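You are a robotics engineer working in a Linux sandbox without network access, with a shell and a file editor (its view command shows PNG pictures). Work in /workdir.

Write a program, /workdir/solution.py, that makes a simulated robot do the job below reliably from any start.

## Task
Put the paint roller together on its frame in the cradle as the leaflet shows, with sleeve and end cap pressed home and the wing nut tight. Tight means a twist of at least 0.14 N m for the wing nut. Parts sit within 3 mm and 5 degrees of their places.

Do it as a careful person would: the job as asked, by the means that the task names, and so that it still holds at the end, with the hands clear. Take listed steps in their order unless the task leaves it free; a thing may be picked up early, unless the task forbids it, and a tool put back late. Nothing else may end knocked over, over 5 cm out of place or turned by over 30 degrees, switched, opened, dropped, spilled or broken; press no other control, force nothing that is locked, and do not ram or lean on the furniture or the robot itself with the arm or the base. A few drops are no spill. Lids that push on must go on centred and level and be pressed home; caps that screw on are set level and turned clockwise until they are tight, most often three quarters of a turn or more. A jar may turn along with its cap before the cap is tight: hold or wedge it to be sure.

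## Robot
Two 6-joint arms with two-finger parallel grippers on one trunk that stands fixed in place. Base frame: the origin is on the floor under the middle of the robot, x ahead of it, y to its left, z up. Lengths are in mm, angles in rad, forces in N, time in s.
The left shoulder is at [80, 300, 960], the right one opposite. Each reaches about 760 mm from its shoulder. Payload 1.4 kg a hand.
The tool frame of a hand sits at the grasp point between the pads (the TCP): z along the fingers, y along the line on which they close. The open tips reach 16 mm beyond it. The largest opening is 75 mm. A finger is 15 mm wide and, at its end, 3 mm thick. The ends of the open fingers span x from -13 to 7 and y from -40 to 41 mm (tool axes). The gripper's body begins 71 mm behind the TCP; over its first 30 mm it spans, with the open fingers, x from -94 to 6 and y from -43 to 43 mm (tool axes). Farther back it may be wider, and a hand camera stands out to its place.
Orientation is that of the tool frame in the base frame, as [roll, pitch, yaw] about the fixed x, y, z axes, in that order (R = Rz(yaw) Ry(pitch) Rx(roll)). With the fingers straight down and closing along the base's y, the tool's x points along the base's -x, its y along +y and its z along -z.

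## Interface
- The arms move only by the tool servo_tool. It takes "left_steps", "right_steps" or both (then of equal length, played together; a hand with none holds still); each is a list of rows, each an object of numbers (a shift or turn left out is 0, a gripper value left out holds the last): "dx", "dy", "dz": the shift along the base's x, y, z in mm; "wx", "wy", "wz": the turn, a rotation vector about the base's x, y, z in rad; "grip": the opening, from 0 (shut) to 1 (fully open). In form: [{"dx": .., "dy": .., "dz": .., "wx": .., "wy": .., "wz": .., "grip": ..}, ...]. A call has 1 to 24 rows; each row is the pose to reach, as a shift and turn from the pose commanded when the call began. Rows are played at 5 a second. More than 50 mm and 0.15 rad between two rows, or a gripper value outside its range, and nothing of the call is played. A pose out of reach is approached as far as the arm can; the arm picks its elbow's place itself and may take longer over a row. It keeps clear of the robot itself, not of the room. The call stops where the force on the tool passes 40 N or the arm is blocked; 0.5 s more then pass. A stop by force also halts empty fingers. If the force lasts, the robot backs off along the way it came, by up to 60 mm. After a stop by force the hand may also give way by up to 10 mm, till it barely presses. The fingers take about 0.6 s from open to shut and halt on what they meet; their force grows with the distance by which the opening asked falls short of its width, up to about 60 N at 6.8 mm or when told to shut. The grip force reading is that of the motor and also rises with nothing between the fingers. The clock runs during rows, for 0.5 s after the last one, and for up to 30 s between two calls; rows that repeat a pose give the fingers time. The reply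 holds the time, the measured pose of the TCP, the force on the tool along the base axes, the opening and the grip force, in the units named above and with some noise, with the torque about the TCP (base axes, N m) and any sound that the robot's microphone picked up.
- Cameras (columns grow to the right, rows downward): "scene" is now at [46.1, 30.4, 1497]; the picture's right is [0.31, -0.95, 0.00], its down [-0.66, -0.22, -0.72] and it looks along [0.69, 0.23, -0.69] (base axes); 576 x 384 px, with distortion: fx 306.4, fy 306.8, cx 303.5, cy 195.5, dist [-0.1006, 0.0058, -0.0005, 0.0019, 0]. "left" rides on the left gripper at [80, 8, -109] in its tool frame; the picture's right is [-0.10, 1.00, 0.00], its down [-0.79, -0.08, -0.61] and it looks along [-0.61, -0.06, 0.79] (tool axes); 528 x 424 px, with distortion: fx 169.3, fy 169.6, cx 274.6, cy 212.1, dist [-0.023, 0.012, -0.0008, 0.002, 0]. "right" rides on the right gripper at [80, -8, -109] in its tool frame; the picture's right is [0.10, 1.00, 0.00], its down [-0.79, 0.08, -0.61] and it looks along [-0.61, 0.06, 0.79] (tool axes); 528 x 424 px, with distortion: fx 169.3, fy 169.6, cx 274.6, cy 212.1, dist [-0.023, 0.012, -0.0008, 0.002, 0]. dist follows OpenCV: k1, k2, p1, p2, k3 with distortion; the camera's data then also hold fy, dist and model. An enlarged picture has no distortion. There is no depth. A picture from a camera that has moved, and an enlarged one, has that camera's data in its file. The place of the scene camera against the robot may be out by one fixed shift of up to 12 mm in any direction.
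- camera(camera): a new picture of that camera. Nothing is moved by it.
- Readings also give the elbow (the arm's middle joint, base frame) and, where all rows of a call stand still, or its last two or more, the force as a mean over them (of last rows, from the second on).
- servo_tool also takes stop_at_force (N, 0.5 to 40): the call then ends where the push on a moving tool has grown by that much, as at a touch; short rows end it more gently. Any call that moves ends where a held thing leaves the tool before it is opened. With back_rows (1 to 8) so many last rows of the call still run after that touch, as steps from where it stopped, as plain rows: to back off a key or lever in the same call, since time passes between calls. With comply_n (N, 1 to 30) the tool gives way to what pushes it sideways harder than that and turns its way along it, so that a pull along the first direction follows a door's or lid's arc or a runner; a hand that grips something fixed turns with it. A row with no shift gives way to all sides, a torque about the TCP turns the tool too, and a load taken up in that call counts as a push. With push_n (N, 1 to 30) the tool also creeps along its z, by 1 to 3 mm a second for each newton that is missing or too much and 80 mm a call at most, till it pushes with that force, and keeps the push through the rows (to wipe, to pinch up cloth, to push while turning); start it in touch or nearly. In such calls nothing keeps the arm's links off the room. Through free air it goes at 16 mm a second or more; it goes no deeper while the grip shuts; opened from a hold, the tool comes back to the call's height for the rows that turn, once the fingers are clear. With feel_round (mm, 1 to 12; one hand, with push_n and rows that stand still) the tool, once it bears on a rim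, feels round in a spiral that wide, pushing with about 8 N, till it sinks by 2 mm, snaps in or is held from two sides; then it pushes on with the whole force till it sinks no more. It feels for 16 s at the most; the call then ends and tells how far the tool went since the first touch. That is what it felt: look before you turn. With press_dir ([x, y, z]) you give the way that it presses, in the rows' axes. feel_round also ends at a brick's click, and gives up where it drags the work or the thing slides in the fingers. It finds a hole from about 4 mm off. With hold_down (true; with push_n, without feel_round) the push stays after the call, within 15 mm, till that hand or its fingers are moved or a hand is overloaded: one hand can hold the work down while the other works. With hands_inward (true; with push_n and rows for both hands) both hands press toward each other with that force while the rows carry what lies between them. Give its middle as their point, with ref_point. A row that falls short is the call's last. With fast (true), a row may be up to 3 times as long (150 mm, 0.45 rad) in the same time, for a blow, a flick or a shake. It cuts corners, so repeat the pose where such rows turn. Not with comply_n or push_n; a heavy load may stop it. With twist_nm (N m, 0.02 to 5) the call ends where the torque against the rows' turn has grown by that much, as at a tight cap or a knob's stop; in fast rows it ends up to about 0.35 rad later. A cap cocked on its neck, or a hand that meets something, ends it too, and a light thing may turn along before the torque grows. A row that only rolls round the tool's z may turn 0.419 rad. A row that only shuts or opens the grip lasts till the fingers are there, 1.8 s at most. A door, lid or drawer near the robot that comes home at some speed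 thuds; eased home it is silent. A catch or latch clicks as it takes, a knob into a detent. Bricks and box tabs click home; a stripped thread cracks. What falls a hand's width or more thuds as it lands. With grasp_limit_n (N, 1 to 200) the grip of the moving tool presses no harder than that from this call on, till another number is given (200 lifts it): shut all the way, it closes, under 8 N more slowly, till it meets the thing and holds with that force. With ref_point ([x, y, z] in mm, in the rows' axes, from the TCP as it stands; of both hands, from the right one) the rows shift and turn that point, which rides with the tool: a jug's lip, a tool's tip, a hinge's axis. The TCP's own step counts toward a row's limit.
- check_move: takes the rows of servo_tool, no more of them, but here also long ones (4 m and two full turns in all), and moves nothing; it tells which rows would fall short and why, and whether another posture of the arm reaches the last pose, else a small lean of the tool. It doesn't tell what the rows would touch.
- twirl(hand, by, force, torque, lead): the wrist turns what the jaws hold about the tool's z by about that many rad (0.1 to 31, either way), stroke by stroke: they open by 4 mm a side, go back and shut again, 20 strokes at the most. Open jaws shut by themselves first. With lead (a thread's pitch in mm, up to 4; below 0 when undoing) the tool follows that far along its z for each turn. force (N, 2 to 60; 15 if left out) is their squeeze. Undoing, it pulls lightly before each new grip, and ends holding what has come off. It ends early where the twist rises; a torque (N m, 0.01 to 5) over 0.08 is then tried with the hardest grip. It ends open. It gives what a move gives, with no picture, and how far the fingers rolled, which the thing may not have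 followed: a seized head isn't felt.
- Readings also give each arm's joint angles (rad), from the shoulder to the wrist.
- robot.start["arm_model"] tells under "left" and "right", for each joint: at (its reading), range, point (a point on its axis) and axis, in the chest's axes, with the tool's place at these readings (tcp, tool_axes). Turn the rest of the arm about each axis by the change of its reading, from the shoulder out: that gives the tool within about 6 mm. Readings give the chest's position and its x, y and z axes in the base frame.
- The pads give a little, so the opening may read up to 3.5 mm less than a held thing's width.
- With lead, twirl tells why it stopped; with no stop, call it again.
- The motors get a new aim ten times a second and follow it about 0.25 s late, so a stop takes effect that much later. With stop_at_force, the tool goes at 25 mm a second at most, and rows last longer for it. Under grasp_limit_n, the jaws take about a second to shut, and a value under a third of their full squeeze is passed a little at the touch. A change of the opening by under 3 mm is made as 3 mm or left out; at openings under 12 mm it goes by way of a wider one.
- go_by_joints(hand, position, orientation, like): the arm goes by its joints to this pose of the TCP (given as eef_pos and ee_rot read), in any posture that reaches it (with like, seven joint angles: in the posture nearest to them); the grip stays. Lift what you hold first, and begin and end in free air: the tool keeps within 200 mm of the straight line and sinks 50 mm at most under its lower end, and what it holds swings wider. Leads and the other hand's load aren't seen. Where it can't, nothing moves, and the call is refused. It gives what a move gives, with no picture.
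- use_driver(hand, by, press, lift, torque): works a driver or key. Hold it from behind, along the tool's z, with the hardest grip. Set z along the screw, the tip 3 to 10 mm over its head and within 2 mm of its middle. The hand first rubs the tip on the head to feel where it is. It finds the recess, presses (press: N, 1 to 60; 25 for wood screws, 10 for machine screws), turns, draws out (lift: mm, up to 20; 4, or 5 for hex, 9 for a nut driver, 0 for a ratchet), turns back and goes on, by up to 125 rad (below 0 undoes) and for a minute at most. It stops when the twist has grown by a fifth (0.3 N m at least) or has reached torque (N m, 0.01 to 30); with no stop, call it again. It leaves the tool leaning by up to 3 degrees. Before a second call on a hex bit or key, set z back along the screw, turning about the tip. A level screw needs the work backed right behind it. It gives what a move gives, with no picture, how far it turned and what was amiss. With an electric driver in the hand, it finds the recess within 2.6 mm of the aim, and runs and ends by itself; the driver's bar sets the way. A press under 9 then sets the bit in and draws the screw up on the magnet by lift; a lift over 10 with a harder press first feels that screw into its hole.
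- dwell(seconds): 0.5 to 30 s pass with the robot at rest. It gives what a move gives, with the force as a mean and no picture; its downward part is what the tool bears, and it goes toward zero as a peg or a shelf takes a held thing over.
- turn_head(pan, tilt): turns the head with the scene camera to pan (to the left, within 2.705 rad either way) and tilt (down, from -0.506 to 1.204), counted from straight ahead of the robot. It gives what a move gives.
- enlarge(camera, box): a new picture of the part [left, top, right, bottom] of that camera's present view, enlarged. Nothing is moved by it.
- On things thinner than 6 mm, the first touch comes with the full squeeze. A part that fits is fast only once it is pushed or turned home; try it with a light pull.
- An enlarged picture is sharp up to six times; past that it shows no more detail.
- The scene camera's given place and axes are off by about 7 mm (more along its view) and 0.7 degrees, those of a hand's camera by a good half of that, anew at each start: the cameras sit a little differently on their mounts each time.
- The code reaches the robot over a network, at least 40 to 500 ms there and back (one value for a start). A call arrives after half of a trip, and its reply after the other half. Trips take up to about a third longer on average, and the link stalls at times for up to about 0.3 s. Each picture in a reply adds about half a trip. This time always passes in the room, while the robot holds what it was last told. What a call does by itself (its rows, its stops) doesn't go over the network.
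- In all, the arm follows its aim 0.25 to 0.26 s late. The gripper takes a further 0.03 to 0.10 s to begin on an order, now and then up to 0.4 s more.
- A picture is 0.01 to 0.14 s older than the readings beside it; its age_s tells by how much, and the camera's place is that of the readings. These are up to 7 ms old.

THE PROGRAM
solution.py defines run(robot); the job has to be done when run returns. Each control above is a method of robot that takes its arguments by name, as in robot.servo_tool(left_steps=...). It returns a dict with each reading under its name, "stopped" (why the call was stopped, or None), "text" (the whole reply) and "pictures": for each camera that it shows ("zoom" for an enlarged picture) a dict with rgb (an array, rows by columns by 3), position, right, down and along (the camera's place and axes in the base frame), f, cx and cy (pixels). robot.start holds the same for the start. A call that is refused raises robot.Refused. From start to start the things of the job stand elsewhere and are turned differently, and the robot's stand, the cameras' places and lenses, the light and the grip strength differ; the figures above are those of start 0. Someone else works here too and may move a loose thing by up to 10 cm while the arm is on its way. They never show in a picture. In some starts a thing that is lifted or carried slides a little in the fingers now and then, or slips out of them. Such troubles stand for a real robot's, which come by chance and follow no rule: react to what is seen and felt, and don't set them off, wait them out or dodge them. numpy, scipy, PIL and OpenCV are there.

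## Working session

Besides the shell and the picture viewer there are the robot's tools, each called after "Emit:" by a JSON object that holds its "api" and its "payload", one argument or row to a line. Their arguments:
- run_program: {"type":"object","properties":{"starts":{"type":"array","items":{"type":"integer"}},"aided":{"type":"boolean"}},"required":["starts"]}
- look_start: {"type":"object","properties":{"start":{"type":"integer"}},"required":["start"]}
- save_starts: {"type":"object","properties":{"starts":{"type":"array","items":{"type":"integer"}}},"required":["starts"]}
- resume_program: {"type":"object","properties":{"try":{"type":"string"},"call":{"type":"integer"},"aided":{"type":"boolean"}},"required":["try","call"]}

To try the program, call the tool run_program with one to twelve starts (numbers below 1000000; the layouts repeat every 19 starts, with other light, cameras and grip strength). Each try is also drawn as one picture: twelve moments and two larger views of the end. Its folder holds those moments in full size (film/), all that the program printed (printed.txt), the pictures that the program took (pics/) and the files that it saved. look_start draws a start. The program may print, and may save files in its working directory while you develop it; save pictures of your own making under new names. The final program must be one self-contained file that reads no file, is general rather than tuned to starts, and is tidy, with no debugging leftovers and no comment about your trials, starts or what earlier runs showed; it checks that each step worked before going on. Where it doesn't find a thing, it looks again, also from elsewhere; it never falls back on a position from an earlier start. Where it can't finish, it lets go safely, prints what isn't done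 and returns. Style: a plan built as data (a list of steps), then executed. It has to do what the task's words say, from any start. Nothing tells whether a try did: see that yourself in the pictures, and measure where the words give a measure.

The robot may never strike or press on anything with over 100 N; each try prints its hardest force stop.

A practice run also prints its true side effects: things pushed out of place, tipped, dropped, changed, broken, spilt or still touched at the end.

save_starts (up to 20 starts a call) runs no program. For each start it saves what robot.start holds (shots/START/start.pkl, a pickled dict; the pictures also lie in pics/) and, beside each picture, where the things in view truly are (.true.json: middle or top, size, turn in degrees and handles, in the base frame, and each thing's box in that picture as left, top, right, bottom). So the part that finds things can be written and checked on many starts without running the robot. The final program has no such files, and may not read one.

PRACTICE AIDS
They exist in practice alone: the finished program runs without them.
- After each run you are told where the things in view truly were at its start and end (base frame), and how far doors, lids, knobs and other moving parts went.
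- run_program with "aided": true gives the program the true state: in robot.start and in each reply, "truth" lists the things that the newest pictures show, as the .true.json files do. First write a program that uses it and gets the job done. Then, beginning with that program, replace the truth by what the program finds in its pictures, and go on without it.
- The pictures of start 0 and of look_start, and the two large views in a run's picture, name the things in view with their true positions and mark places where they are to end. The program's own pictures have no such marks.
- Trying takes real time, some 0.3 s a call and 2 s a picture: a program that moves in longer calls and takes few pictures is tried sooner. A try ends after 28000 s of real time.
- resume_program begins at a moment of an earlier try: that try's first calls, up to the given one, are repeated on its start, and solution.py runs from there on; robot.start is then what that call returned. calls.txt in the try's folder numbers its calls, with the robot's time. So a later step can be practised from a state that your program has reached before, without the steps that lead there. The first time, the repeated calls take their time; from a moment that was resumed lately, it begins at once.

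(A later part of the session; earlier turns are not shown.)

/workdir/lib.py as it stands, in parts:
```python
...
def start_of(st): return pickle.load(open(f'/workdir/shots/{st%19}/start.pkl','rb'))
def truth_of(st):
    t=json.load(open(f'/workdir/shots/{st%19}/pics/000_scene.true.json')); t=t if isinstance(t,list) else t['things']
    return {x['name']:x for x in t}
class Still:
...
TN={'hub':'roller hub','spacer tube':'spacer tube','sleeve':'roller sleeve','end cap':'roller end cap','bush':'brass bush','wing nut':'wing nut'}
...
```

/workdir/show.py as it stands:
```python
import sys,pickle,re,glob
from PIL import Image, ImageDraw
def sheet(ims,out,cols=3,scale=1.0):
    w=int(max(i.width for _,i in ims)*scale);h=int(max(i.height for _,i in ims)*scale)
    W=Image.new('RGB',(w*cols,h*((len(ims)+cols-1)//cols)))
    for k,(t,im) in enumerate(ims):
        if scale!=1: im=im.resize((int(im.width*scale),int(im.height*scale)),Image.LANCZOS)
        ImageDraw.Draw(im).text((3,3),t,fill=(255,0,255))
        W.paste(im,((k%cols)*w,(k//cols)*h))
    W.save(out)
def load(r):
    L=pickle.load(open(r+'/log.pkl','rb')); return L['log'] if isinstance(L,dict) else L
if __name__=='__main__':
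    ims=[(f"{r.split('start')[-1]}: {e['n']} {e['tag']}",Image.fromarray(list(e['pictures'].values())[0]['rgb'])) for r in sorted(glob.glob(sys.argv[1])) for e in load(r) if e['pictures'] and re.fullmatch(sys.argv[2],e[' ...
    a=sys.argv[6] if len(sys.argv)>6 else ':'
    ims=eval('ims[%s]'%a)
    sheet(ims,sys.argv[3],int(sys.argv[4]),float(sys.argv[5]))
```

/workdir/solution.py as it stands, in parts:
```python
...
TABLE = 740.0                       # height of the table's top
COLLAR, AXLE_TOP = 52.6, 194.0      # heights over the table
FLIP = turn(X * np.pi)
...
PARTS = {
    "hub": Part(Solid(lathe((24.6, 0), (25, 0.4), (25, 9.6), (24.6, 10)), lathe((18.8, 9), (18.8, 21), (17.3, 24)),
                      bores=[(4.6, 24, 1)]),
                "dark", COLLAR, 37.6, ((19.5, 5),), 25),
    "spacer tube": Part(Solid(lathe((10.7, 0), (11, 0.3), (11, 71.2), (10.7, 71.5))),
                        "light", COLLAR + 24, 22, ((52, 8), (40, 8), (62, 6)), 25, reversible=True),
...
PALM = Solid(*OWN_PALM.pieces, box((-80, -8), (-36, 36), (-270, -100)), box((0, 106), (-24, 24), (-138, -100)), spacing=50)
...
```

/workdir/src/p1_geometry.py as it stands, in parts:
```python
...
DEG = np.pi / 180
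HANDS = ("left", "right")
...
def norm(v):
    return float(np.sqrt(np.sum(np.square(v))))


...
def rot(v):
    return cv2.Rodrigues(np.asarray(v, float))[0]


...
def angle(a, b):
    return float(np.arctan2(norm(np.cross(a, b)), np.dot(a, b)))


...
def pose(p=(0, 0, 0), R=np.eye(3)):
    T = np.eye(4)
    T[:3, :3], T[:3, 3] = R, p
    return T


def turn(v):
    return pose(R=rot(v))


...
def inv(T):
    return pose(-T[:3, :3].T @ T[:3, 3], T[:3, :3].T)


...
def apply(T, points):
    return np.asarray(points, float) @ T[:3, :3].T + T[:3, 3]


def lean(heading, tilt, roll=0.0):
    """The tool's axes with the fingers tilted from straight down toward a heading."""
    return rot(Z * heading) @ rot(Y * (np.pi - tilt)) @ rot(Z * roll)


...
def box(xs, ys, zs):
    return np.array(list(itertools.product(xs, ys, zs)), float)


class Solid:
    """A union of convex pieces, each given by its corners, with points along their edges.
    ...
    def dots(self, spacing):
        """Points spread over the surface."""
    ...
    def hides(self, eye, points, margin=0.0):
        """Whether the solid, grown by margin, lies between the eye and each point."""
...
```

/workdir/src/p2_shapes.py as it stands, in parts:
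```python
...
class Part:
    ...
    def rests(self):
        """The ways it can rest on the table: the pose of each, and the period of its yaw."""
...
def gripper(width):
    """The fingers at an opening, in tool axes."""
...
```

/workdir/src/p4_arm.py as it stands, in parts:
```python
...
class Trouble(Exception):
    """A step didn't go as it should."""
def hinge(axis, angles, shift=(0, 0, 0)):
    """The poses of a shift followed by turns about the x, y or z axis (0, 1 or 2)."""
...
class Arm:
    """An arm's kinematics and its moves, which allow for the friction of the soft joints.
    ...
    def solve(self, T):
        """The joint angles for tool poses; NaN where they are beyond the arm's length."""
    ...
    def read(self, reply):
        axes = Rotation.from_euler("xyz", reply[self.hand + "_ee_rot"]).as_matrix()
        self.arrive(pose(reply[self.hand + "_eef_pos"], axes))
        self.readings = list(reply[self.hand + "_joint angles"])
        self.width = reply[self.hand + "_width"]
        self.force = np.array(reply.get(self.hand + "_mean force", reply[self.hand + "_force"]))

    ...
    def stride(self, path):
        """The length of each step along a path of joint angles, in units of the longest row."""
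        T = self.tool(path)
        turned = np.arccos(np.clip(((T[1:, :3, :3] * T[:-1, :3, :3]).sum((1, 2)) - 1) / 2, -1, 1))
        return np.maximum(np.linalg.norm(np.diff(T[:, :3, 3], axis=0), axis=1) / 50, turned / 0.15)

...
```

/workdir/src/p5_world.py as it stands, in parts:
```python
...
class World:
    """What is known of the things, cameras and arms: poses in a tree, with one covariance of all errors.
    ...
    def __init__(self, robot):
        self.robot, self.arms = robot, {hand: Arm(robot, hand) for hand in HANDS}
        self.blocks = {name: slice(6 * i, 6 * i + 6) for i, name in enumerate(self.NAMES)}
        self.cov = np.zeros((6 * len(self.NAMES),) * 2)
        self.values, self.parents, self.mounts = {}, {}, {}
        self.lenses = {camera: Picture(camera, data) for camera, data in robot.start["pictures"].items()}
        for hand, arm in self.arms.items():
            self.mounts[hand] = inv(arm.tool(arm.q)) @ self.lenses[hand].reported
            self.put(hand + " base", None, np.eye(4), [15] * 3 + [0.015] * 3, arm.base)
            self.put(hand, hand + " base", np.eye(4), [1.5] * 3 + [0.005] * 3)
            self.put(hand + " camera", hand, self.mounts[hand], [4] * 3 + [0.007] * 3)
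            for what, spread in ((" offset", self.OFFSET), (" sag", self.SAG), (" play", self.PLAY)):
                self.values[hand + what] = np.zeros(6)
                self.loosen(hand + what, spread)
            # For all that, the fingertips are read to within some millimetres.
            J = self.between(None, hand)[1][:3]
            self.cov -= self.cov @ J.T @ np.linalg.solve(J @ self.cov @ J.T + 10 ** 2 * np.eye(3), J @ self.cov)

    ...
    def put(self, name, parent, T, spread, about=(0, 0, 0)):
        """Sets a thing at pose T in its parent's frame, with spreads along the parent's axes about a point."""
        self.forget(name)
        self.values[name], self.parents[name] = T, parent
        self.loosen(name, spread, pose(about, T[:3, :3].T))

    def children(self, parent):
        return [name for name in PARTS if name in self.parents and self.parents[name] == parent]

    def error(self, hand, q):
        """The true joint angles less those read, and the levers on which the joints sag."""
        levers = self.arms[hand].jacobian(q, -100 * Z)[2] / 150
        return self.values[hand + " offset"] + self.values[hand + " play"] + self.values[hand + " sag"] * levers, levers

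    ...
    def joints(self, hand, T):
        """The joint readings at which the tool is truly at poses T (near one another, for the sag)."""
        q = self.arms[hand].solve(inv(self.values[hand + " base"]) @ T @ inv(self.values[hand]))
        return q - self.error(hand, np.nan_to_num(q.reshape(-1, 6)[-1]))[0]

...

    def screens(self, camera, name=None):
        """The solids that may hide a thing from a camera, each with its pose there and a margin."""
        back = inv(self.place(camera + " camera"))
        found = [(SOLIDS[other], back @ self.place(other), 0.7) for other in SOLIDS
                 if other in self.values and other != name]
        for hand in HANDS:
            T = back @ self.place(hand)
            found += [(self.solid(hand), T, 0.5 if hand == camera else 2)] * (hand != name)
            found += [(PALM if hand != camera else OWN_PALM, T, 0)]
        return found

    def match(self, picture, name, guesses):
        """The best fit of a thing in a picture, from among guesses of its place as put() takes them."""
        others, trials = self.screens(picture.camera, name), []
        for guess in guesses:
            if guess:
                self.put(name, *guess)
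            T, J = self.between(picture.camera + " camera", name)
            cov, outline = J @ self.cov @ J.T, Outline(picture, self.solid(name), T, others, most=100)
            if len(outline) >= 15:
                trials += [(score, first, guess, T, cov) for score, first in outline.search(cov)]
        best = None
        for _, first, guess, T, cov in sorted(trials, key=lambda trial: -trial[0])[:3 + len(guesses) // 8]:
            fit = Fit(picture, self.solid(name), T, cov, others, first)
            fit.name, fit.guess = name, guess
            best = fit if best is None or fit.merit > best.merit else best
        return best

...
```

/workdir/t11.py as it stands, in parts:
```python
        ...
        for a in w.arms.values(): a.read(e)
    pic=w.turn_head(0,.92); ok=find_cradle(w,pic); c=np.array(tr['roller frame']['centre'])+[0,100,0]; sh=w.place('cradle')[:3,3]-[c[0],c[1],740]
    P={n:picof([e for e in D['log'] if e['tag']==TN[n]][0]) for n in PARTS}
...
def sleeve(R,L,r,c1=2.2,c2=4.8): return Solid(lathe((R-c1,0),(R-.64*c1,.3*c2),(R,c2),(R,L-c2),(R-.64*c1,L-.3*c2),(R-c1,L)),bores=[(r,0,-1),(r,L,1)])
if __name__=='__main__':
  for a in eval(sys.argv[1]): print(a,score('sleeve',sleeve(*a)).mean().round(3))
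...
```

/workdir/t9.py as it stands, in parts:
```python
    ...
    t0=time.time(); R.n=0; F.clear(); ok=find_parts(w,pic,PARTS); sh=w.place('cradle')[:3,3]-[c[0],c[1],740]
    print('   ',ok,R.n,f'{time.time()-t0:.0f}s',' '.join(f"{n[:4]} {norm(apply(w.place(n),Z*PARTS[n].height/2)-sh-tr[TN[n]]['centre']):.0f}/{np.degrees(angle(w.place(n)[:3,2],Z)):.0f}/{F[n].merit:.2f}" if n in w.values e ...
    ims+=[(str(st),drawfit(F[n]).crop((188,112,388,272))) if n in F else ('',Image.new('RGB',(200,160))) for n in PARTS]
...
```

```bash
cd /workdir && python3 - <<'E'
s=open('src/p5_world.py').read()
a=s.index('    def screens('); b=s.index('    def match(')
s=s[:a]+'''    def limbs(self, hand, q):
        """The solids of an arm with their true poses at joint readings q, the fingers last."""
        arm = self.arms[hand]
        links = [self.values[hand + " base"] @ link for link in arm.links(q + self.error(hand, arm.q)[0])]
        links[-1] = links[-1] @ self.values[hand]
        return [(solid, links[i]) for i, solid in LIMBS.items()] + [(self.solid(hand), links[-1])]

    def screens(self, camera, name=None):
        """The solids that may hide a thing from a camera, each with its pose there and a margin."""
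        found = [(SOLIDS[other], self.place(other), 0.7) for other in SOLIDS if other in self.values and other != name]
        for hand, arm in self.arms.items():
            *limbs, (fingers, T) = self.limbs(hand, arm.q)
            found += [(BLIND, T, 0)] if hand == camera else [(*limb, 0) for limb in limbs]
            found += [(fingers, T, 0.5 if hand == camera else 2)] * (hand != name)
        back = inv(self.place(camera + " camera"))
        return [(solid, back @ T, margin) for solid, T, margin in found]

'''+s[b:]
s=s.replace('''        self.values, self.parents, self.mounts = {}, {}, {}
''','''        self.values, self.parents, self.mounts, self.table = {}, {}, {}, None
''')
open('src/p5_world.py','w').write(s)
E
cat > src/p7_planning.py <<'E'


# ------------------------------------------------------------------------------------- planning

HOVER = 60.0                                    # the straight way down to a grasp and up from it
TILTS = np.arange(-150, 151, 5) * DEG           # of the fingers against a part's axis
TRUNK = Solid(box((-150, 130), (-380, 380), (0, 900)), spacing=500)


def other(hand):
    return HANDS[1 - HANDS.index(hand)]


def lifted(T, heights):
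    """Pose T raised by each of some heights."""
    return np.array([pose(Z * height) @ T for height in heights])


def clearance(world, hand, qs, width=None, ignore=()):
    """For each row of joint readings, how far the arm and what it holds are from everything else.

    The fingertips may come 5 mm nearer to the table.  Its left and far edges count as walls, and
    its right edge as the start of higher furniture with tall things at the back.
    """
    (front, right), (back, left) = world.table
    *limbs, (fingers, tool) = world.limbs(hand, np.array(qs))
    carried = [(SOLIDS[name], tool @ world.values[name], 12) for name in world.children(hand) if name not in ignore]
    body = [(fingers if width is None else gripper(width), tool, 8), (*limbs[-1], 15), *carried]
    body += [(*limb, 40) for limb in limbs[:-1]]
    clouds = [solid.dots(spacing) @ T[:, :3, :3].transpose(0, 2, 1) + T[:, None, :3, 3] for solid, T, spacing in body]
    points = np.concatenate(clouds, axis=1)
    x, y, z = np.moveaxis(points, -1, 0)
    gaps = np.min([z - TABLE + 5 * (np.arange(z.shape[1]) < clouds[0].shape[1]), left - y, back - x,
                   np.maximum(np.maximum(y - right, front - 30 - x), z - TABLE - 180),
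                   np.maximum(y - right, front + 280 - x)], axis=0)
    things = [(SOLIDS[name], world.place(name)) for name in SOLIDS
              if name in world.values and name not in ignore and world.parents[name] != hand]
    things += [] if other(hand) in ignore else world.limbs(other(hand), world.arms[other(hand)].q)
    for solid, T in things + [(TRUNK, np.eye(4))]:
        corners = apply(T, solid.corners)
        (x0, y0, z0), (x1, y1, z1) = corners.min(0) - 60, corners.max(0) + 60
        near = (x > x0) & (x < x1) & (y > y0) & (y < y1) & (z > z0) & (z < z1)
        gaps[near] = np.minimum(gaps[near], solid.gap(apply(inv(T), points[near])))
    return np.minimum(gaps.min(1), 60)


def route(world, hand, goal, width=None):
    """Joint readings that lead clear of everything to a goal, by way of a point above if need be."""
    arm, rng = world.arms[hand], np.random.default_rng(0)
    width = max(arm.width, width or 0)
    ends = np.array([arm.q, goal])
    slack = clearance(world, hand, ends, round(width, 1)) - 2

    def clear(path):
        path = np.vstack([np.linspace(a, b, 3 + int(3 * n)) for a, b, n in zip(path, path[1:], arm.stride(path))])
        way = np.r_[0, np.cumsum(arm.stride(path))]
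        need = np.minimum(np.minimum(slack[0] + 8 * way, slack[1] + 8 * (way[-1] - way)), 25)
        return all((clearance(world, hand, path[i::4], round(width, 1)) >= need[i::4]).all() for i in range(min(4, len(path))))

    if clear(ends):
        return ends[1:]
    vias = ends[0] + rng.uniform(0, 1, (1500, 2, 1)) * (ends[1] - ends[0]) + rng.normal(0, 0.3, (1500, 2, 6))
    vias[:1000, 1] = vias[:1000, 0]
    vias = vias[arm.leeway(vias).min(1) > 0.05]
    paths = [np.vstack([ends[0], via, ends[1]]) for via in vias]
    paths.sort(key=lambda path: arm.stride(path).sum() + 3 * np.abs(np.diff(path, axis=0)).sum())
    for path in paths[:400]:
        if clearance(world, hand, path[1:3], round(width, 1)).min() > 25 and clear(path):
            return path[1:]
    raise Trouble(f"there is no clear way for the {hand} arm")


@dataclass(frozen=True)
class Grasp:
    """A way to hold a part: the pads' height on its axis, their depth, and the fingers' tilt against it."""

    hand: str
    station: float
    depth: float
    tilt: float

    @property
    def tool(self):
        """The tool's pose in the part's frame."""
        return pose(Z * self.station, lean(0, self.tilt)) @ pose((0.45 * self.depth - 2.85, 0, self.depth - 16))


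def opening(name):
    return min(2 * PARTS[name].radius + 22, Arm.OPENING)


def grasps(name):
    return [Grasp(hand, *hold, tilt) for hand in HANDS for hold in PARTS[name].holds for tilt in TILTS]


def alike(name, T):
    """The poses in which a part is the same as at pose T."""
    part = PARTS[name]
    spun = T @ hinge(2, np.arange(0, 360, 180 if part.winged else 10) * DEG)
    return np.concatenate([spun, spun @ pose(Z * part.height) @ FLIP]) if part.reversible else spun


def reaches(world, name, T):
    """For each grasp that gets at a part resting at pose T: its merit, and the part's pose to take it at."""
    found, places = {}, alike(name, T)
    for hand, arm in world.arms.items():
        options = [grasp for grasp in grasps(name) if grasp.hand == hand]
        tools = places[:, None] @ np.array([grasp.tool for grasp in options])
        low, high = world.joints(hand, tools), world.joints(hand, pose(Z * HOVER) @ tools)
        leeway = np.minimum(arm.leeway(low), arm.leeway(high))
        floor = np.vstack([PALM.corners, gripper(opening(name)).corners + Z * -3])
        leeway[(tools[..., 2, :3] @ floor.T).min(-1) + tools[..., 2, 3] < TABLE + 2] = -1
        i, j = np.nonzero(leeway > 0.04)
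        for first in range(0, len(i), 200):
            a, b = i[first:first + 200], j[first:first + 200]
            gaps = clearance(world, hand, low[a, b], opening(name), (name, other(hand)))
            a, b, gaps = a[gaps > 4], b[gaps > 4], gaps[gaps > 4]
            for share in (0.3, 0.65, 1) * (len(a) > 0):
                qs = low[a, b] + share * (high - low)[a, b]
                gaps = np.minimum(gaps, clearance(world, hand, qs, opening(name), (name, other(hand))))
            merits = np.minimum(leeway[a, b], 0.2) + np.minimum(gaps, 14) / 40 - 0.03 * np.abs(low[a, b, 4:]).sum(1)
            merits -= 0.3 * np.abs(tools[a, b, 2, 1])
            for place, k, merit, gap in zip(places[a], b, merits, gaps):
                if gap > 4 and merit > found.get(options[k], (-np.inf,))[0]:
                    found[options[k]] = merit, place
    return found


def mounting(world, name, grasp, width):
    """How a grasp puts a part on the axle: the merit, the heading, and the lowest height that the hand can go to."""
    part, arm = PARTS[name], world.arms[grasp.hand]
    headings = np.arange(-90, 91, 5) * DEG
    heights = np.r_[part.seat + np.array([0, 3, 7, 12, 18, 26, 36]), AXLE_TOP, AXLE_TOP + 30]
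    qs = world.joints(grasp.hand, world.place("axle") @ hinge(2, headings)[:, None] @ lifted(grasp.tool, heights))
    leeway = arm.leeway(qs).min(1)
    merits = np.minimum(leeway, 0.2) - 0.1 * np.abs(qs[:, -1, 4:]).sum(1)
    best = None
    for i in sorted(np.flatnonzero(leeway > 0.05), key=lambda i: -merits[i])[:9:2]:
        gaps = clearance(world, grasp.hand, qs[i], width, (name, *HANDS))
        free = np.minimum.accumulate(gaps[::-1])[::-1] > 2.5
        if free[:7].any():
            low = heights[np.argmax(free)]
            merit = merits[i] - 0.004 * (low - part.seat)
            best = (merit, headings[i], low) if best is None or merit > best[0] else best
    return best


def free_spots(world, name):
    """A few open places on the table before the cradle."""
    (front, right), (_, left) = world.table
    axle = world.place("axle")[:3, 3]
    spots = box(np.arange(front + 70, axle[0] - 80, 30), np.arange(right + 150, left - 150, 30), [TABLE + 10])
    gaps = np.min([SOLIDS[thing].gap(apply(inv(world.place(thing)), spots))
                   for thing in SOLIDS if thing in world.values and thing != name], axis=0)
    merits, found = np.minimum(gaps, 120) - 0.1 * np.abs(spots[:, 1]) - 0.3 * np.abs(spots[:, 0] - 460), []
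    while len(found) < 4 and merits.max() > -100:
        found.append(spots[np.argmax(merits)] - 10 * Z)
        merits[np.linalg.norm(spots - found[-1], axis=1) < 110] = -np.inf
    return found


def choose(world, name):
    """The grasp to take a part with, the part's pose for it, and a pose to set it down at first, if need be."""
    def fitness(grasp):
        way = mounting(world, name, grasp, PARTS[name].width + 14) if 20 * DEG < grasp.tilt < 120 * DEG else None
        return -np.inf if way is None else way[0] - 0.05 * PARTS[name].holds.index((grasp.station, grasp.depth))

    def best(options):
        return max([(merit + fitness(grasp), grasp) for grasp, (merit, _) in options.items()],
                   key=lambda option: option[0], default=(-np.inf, None))

    fitness = functools.cache(fitness)
    takes = reaches(world, name, world.place(name))
    merit, grasp = best(takes)
    plans = [(merit, grasp, None)]
    for spot in free_spots(world, name):
        for rest, period in PARTS[name].rests()[:2]:
            for yaw in np.arange(0, period, np.pi / 6) if period else [0]:
                if max(plan[0] for plan in plans) > 0.45 or not takes:
                    break
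                puts = reaches(world, name, pose(spot, rot(Z * yaw)) @ rest)
                onward = best(puts)[0]
                for grasp in puts.keys() & takes.keys():
                    merit = min(puts[grasp][0], takes[grasp][0]) + 0.15
                    plans.append((min(merit, onward - 0.1) if onward > -np.inf else merit - 1, grasp, puts[grasp][1]))
    merit, grasp, stage = max(plans, key=lambda plan: plan[0])
    if merit == -np.inf:
        raise Trouble(f"no hand can get at the {name}")
    return grasp, takes[grasp][1], stage


def vantages(world, hand, point, across=None, distances=(230, 300, 380)):
    """Joint readings from which a hand's camera has a free view of a point, best across a direction."""
    arm, eye = world.arms[hand], world.values[hand + " camera"][:3, 3]
    options = list(itertools.product(np.arange(-120, 121, 15) * DEG, np.array([15, 30, 45, 60, 75]) * DEG, distances))
    sights = np.array([lean(heading, np.pi / 2 - dip)[:, 2] for heading, dip, _ in options])
    axes = np.array([lean(heading, 78 * DEG - dip) for heading, dip, _ in options])
    eyes = point - sights * np.array(options)[:, 2:]
    qs = world.joints(hand, np.array([pose(p - R @ eye, R) for p, R in zip(eyes, axes)]))
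    merits = -np.array(options)[:, 2] / 600 - 0.1 * np.abs(qs[:, 4:]).sum(1) - 0.3 * np.array(options)[:, 1]
    merits -= 0 if across is None else 1.5 * (sights @ across) ** 2
    order = [i for i in np.argsort(-merits) if arm.leeway(qs[i]) > 0.08]
    screens = [(solid, inv(T)) for solid, T in world.limbs(other(hand), world.arms[other(hand)].q)[:-1]]
    screens += [(SOLIDS[name], inv(world.place(name))) for name in ("cradle", "leaflet") if name in world.values]
    return [qs[i] for i, gap in zip(order, clearance(world, hand, qs[order])) if gap > 45
            and not any(solid.hides(apply(T, eyes[i]), apply(T, [point]), 8 * (solid in LIMBS.values()))[0]
                        for solid, T in screens)]
E
cat > t13.py <<'E'
exec(open('lib.py').read())
LEAF={0:(86,81),1:(73,56),3:(110,13),4:(107,-71),5:(141,23),6:(114,31),7:(146,-95),8:(120,25),10:(155,22),12:(143,-34),13:(154,56),14:(154,-59)}
def true_world(st):
    w=World(Still(start_of(st))); tr=truth_of(st); c=np.array(tr['roller frame']['centre'])+[0,100,0]; c[2]=740
    w.put('cradle',None,pose(c),np.zeros(6)); w.put('axle','cradle',np.eye(4),np.zeros(6)); w.table=c[:2]+[[-247,-410],[375,492]]
    w.put('leaflet',None,pose(c+[*LEAF.get(st,(140,0)),0]),np.zeros(6))
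    for n,p in PARTS.items():
        t=tr[TN[n]]; T=p.rests()[1 if t['tilt']>45 else 0][0]; T=turn(Z*(t['yaw']-90)*DEG)@T; mid=apply(T,Z*p.height/2)
        w.put(n,None,pose(np.r_[(t['centre']-mid)[:2],740])@T,np.zeros(6))
    for h,y in (('left',1),('right',-1)): w.arms[h].q=w.arms[h].solve(pose((230,y*320,1010),lean(0,20*DEG)))
    return w
if __name__=='__main__':
  for st in eval(sys.argv[1]):
    w=true_world(st); print(st,w.place('axle')[:2,3],end=': ')
    for n,p in PARTS.items():
        t0=time.time()
        try:
            g,P,S=choose(w,n); m=mounting(w,n,g,p.width+14); T=P@g.tool
            print(f"{n[:4]} {g.hand[0]} {g.station:.0f} b{g.tilt/DEG:.0f} m{reaches(w,n,w.place(n))[g][0]:.2f}",f"+{m[0]:.2f} drop{m[2]-p.seat:.0f}" if S is None else f'STAGE {angle(S[:3,2],Z)/DEG:.0f}',f'{time.time()-t0:.0f}s',end=' | ',flush=True)
        except Trouble as e: print(n,'FAIL',end=' | ')
        w.put(n,'axle',pose(Z*p.seat),np.zeros(6))
    print()
E
python3 t13.py 'range(0,19,2)' > v/a.txt & python3 t13.py 'range(1,19,2)'; wait; cat v/a.txt
```

```text
1 [610.  93.]: hub l 20 b45 m0.55 +0.20 drop0 1s | spac l 52 b45 m0.55 +0.20 drop0 1s | slee l 60 b90 m0.54 +0.20 drop0 0s | end  l 22 b50 m0.50 +0.19 drop3 1s | bush l 9 b40 m0.36 +0.19 drop3 1s | wing r 14 b90 m0.40 +0.20 drop0 0s | 
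3 [610.  93.]: hub l 20 b45 m0.52 +0.20 drop0 1s | spac l 52 b45 m0.55 +0.20 drop0 2s | slee l 74 b140 m0.54 STAGE 180 1s | end  l 22 b40 m0.55 +0.19 drop3 0s | bush l 9 b40 m0.36 +0.19 drop3 1s | wing r 14 b65 m0.25 +0.20 drop0 0s | 
5 [610. -57.]: hub l 20 b-5 m0.51 STAGE 0 0s | spac r 52 b50 m0.55 +0.20 drop0 1s | sleeve FAIL | end  r 22 b45 m0.55 +0.18 drop3 1s | bush r 9 b45 m0.36 +0.18 drop3 0s | wing r 14 b100 m0.38 +0.14 drop0 0s | 
7 [610.  43.]: hub l 20 b45 m0.42 +0.20 drop0 0s | spac l 52 b50 m0.55 +0.20 drop0 1s | slee l 60 b90 m0.50 +0.20 drop0 1s | end  l 22 b45 m0.55 +0.19 drop3 1s | bush l 9 b45 m0.36 +0.19 drop3 1s | wing r 14 b100 m0.36 +0.19 drop0 0s | 
9 [610. 143.]: hub l 20 b45 m0.50 +0.20 drop0 1s | spac l 52 b45 m0.55 +0.20 drop0 2s | slee l 60 b85 m0.51 +0.20 drop0 1s | end  l 22 b40 m0.55 +0.19 drop3 1s | bush l 9 b40 m0.36 +0.19 drop3 0s | wing l 14 b-70 m0.34 STAGE 90 0s | 
11 [610.  93.]: hub l 20 b45 m0.55 +0.20 drop0 0s | spac l 52 b45 m0.55 +0.20 drop0 1s | slee l 60 b90 m0.51 +0.20 drop0 2s | end  l 22 b40 m0.55 +0.19 drop3 1s | bush l 9 b40 m0.36 +0.19 drop3 2s | wing r 14 b-45 m0.25 STAGE 90 2s | 
13 [510. -57.]: hub r 20 b25 m0.55 +0.20 drop0 1s | spac l 52 b45 m0.55 +0.20 drop0 1s | slee l 60 b85 m0.54 +0.20 drop0 1s | end  l 22 b40 m0.55 +0.18 drop3 1s | bush r 9 b30 m0.37 +0.18 drop3 3s | wing nut FAIL | 
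15 [610. -57.]: hub l 20 b-5 m0.53 STAGE 0 0s | spac r 52 b50 m0.55 +0.20 drop0 4s | slee l 60 b90 m0.51 +0.20 drop0 1s | end  r 22 b45 m0.55 +0.18 drop3 1s | bush r 9 b45 m0.36 +0.18 drop3 1s | wing l 14 b-60 m0.34 STAGE 90 1s | 
17 [560.  -7.]: hub l 20 b45 m0.55 +0.20 drop0 1s | spac l 52 b45 m0.55 +0.20 drop0 7s | slee l 60 b90 m0.54 +0.20 drop0 1s | end  r 22 b40 m0.55 +0.19 drop3 1s | bush r 9 b40 m0.36 +0.19 drop3 1s | wing r 14 b135 m0.35 STAGE 90 0s | 
0 [660.  93.]: hub l 20 b50 m0.52 +0.20 drop0 1s | spac l 52 b55 m0.55 +0.20 drop0 2s | slee l 60 b140 m0.51 STAGE 180 1s | end  l 22 b50 m0.55 +0.19 drop3 0s | bush r 9 b-40 m0.30 STAGE 90 1s | wing nut FAIL | 
2 [560.  -7.]: hub l 20 b45 m0.55 +0.20 drop0 2s | spac l 52 b45 m0.54 +0.20 drop0 2s | slee l 60 b90 m0.53 +0.20 drop0 1s | end  r 22 b40 m0.55 +0.19 drop3 1s | bush r 9 b40 m0.36 +0.19 drop3 0s | wing r 14 b90 m0.40 +0.20 drop0 0s | 
4 [560. 143.]: hub l 20 b35 m0.54 +0.19 drop0 0s | spac l 52 b35 m0.55 +0.19 drop0 2s | slee l 60 b80 m0.51 +0.19 drop0 1s | end  l 22 b30 m0.55 +0.18 drop3 1s | bush l 9 b30 m0.37 +0.18 drop3 1s | wing r 14 b90 m0.39 +0.20 drop0 0s | 
6 [560.  43.]: hub l 20 b35 m0.53 +0.19 drop0 1s | spac r 52 b50 m0.55 +0.20 drop0 3s | slee l 60 b85 m0.53 +0.19 drop0 1s | end  r 22 b45 m0.55 +0.19 drop3 1s | bush l 9 b35 m0.36 +0.18 drop3 0s | wing l 14 b-90 m0.41 STAGE 90 0s | 
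8 [560.  -7.]: hub l 20 b45 m0.55 +0.20 drop0 1s | spac r 52 b45 m0.55 +0.20 drop0 7s | slee l 60 b90 m0.52 +0.20 drop0 2s | end  l 22 b40 m0.55 +0.18 drop3 1s | bush r 9 b40 m0.36 +0.19 drop3 1s | wing r 14 b90 m0.37 +0.20 drop0 0s | 
10 [610. 143.]: hub l 20 b45 m0.55 +0.20 drop0 0s | spac l 52 b45 m0.55 +0.20 drop0 5s | slee l 60 b60 m0.26 +0.20 drop0 1s | end  l 22 b40 m0.55 +0.19 drop3 1s | bush l 9 b40 m0.36 +0.19 drop3 2s | wing l 14 b-95 m0.39 STAGE 90 1s | 
12 [510.  93.]: hub l 20 b25 m0.55 +0.20 drop0 1s | spac l 52 b30 m0.55 +0.20 drop0 7s | slee l 60 b80 m0.51 +0.20 drop0 2s | end  r 22 b45 m0.55 +0.18 drop3 2s | bush FAIL | wing l 14 b90 m0.41 +0.20 drop0 0s | 
14 [560.  43.]: hub l 20 b35 m0.55 +0.19 drop0 1s | spac r 62 b40 m0.33 STAGE 0 1s | slee l 60 b130 m0.51 STAGE 180 1s | end  l 22 b35 m0.55 +0.18 drop3 0s | bush r 9 b45 m0.36 +0.19 drop3 0s | wing nut FAIL | 
16 [560.  -7.]: hub l 20 b45 m0.55 +0.20 drop0 0s | spac r 52 b45 m0.55 +0.20 drop0 3s | slee l 60 b140 m0.52 STAGE 180 1s | end  r 22 b40 m0.55 +0.19 drop3 0s | bush r 9 b40 m0.36 +0.19 drop3 0s | wing r 14 b-80 m0.33 STAGE 90 1s | 
18 [560.  -7.]: hub l 20 b45 m0.55 +0.20 drop0 1s | spac l 52 b45 m0.55 +0.20 drop0 0s | slee l 60 b90 m0.51 +0.20 drop0 1s | end  r 22 b40 m0.55 +0.19 drop3 0s | bush r 9 b40 m0.36 +0.19 drop3 0s | wing l 14 b115 m0.37 STAGE 90 0s | 
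```

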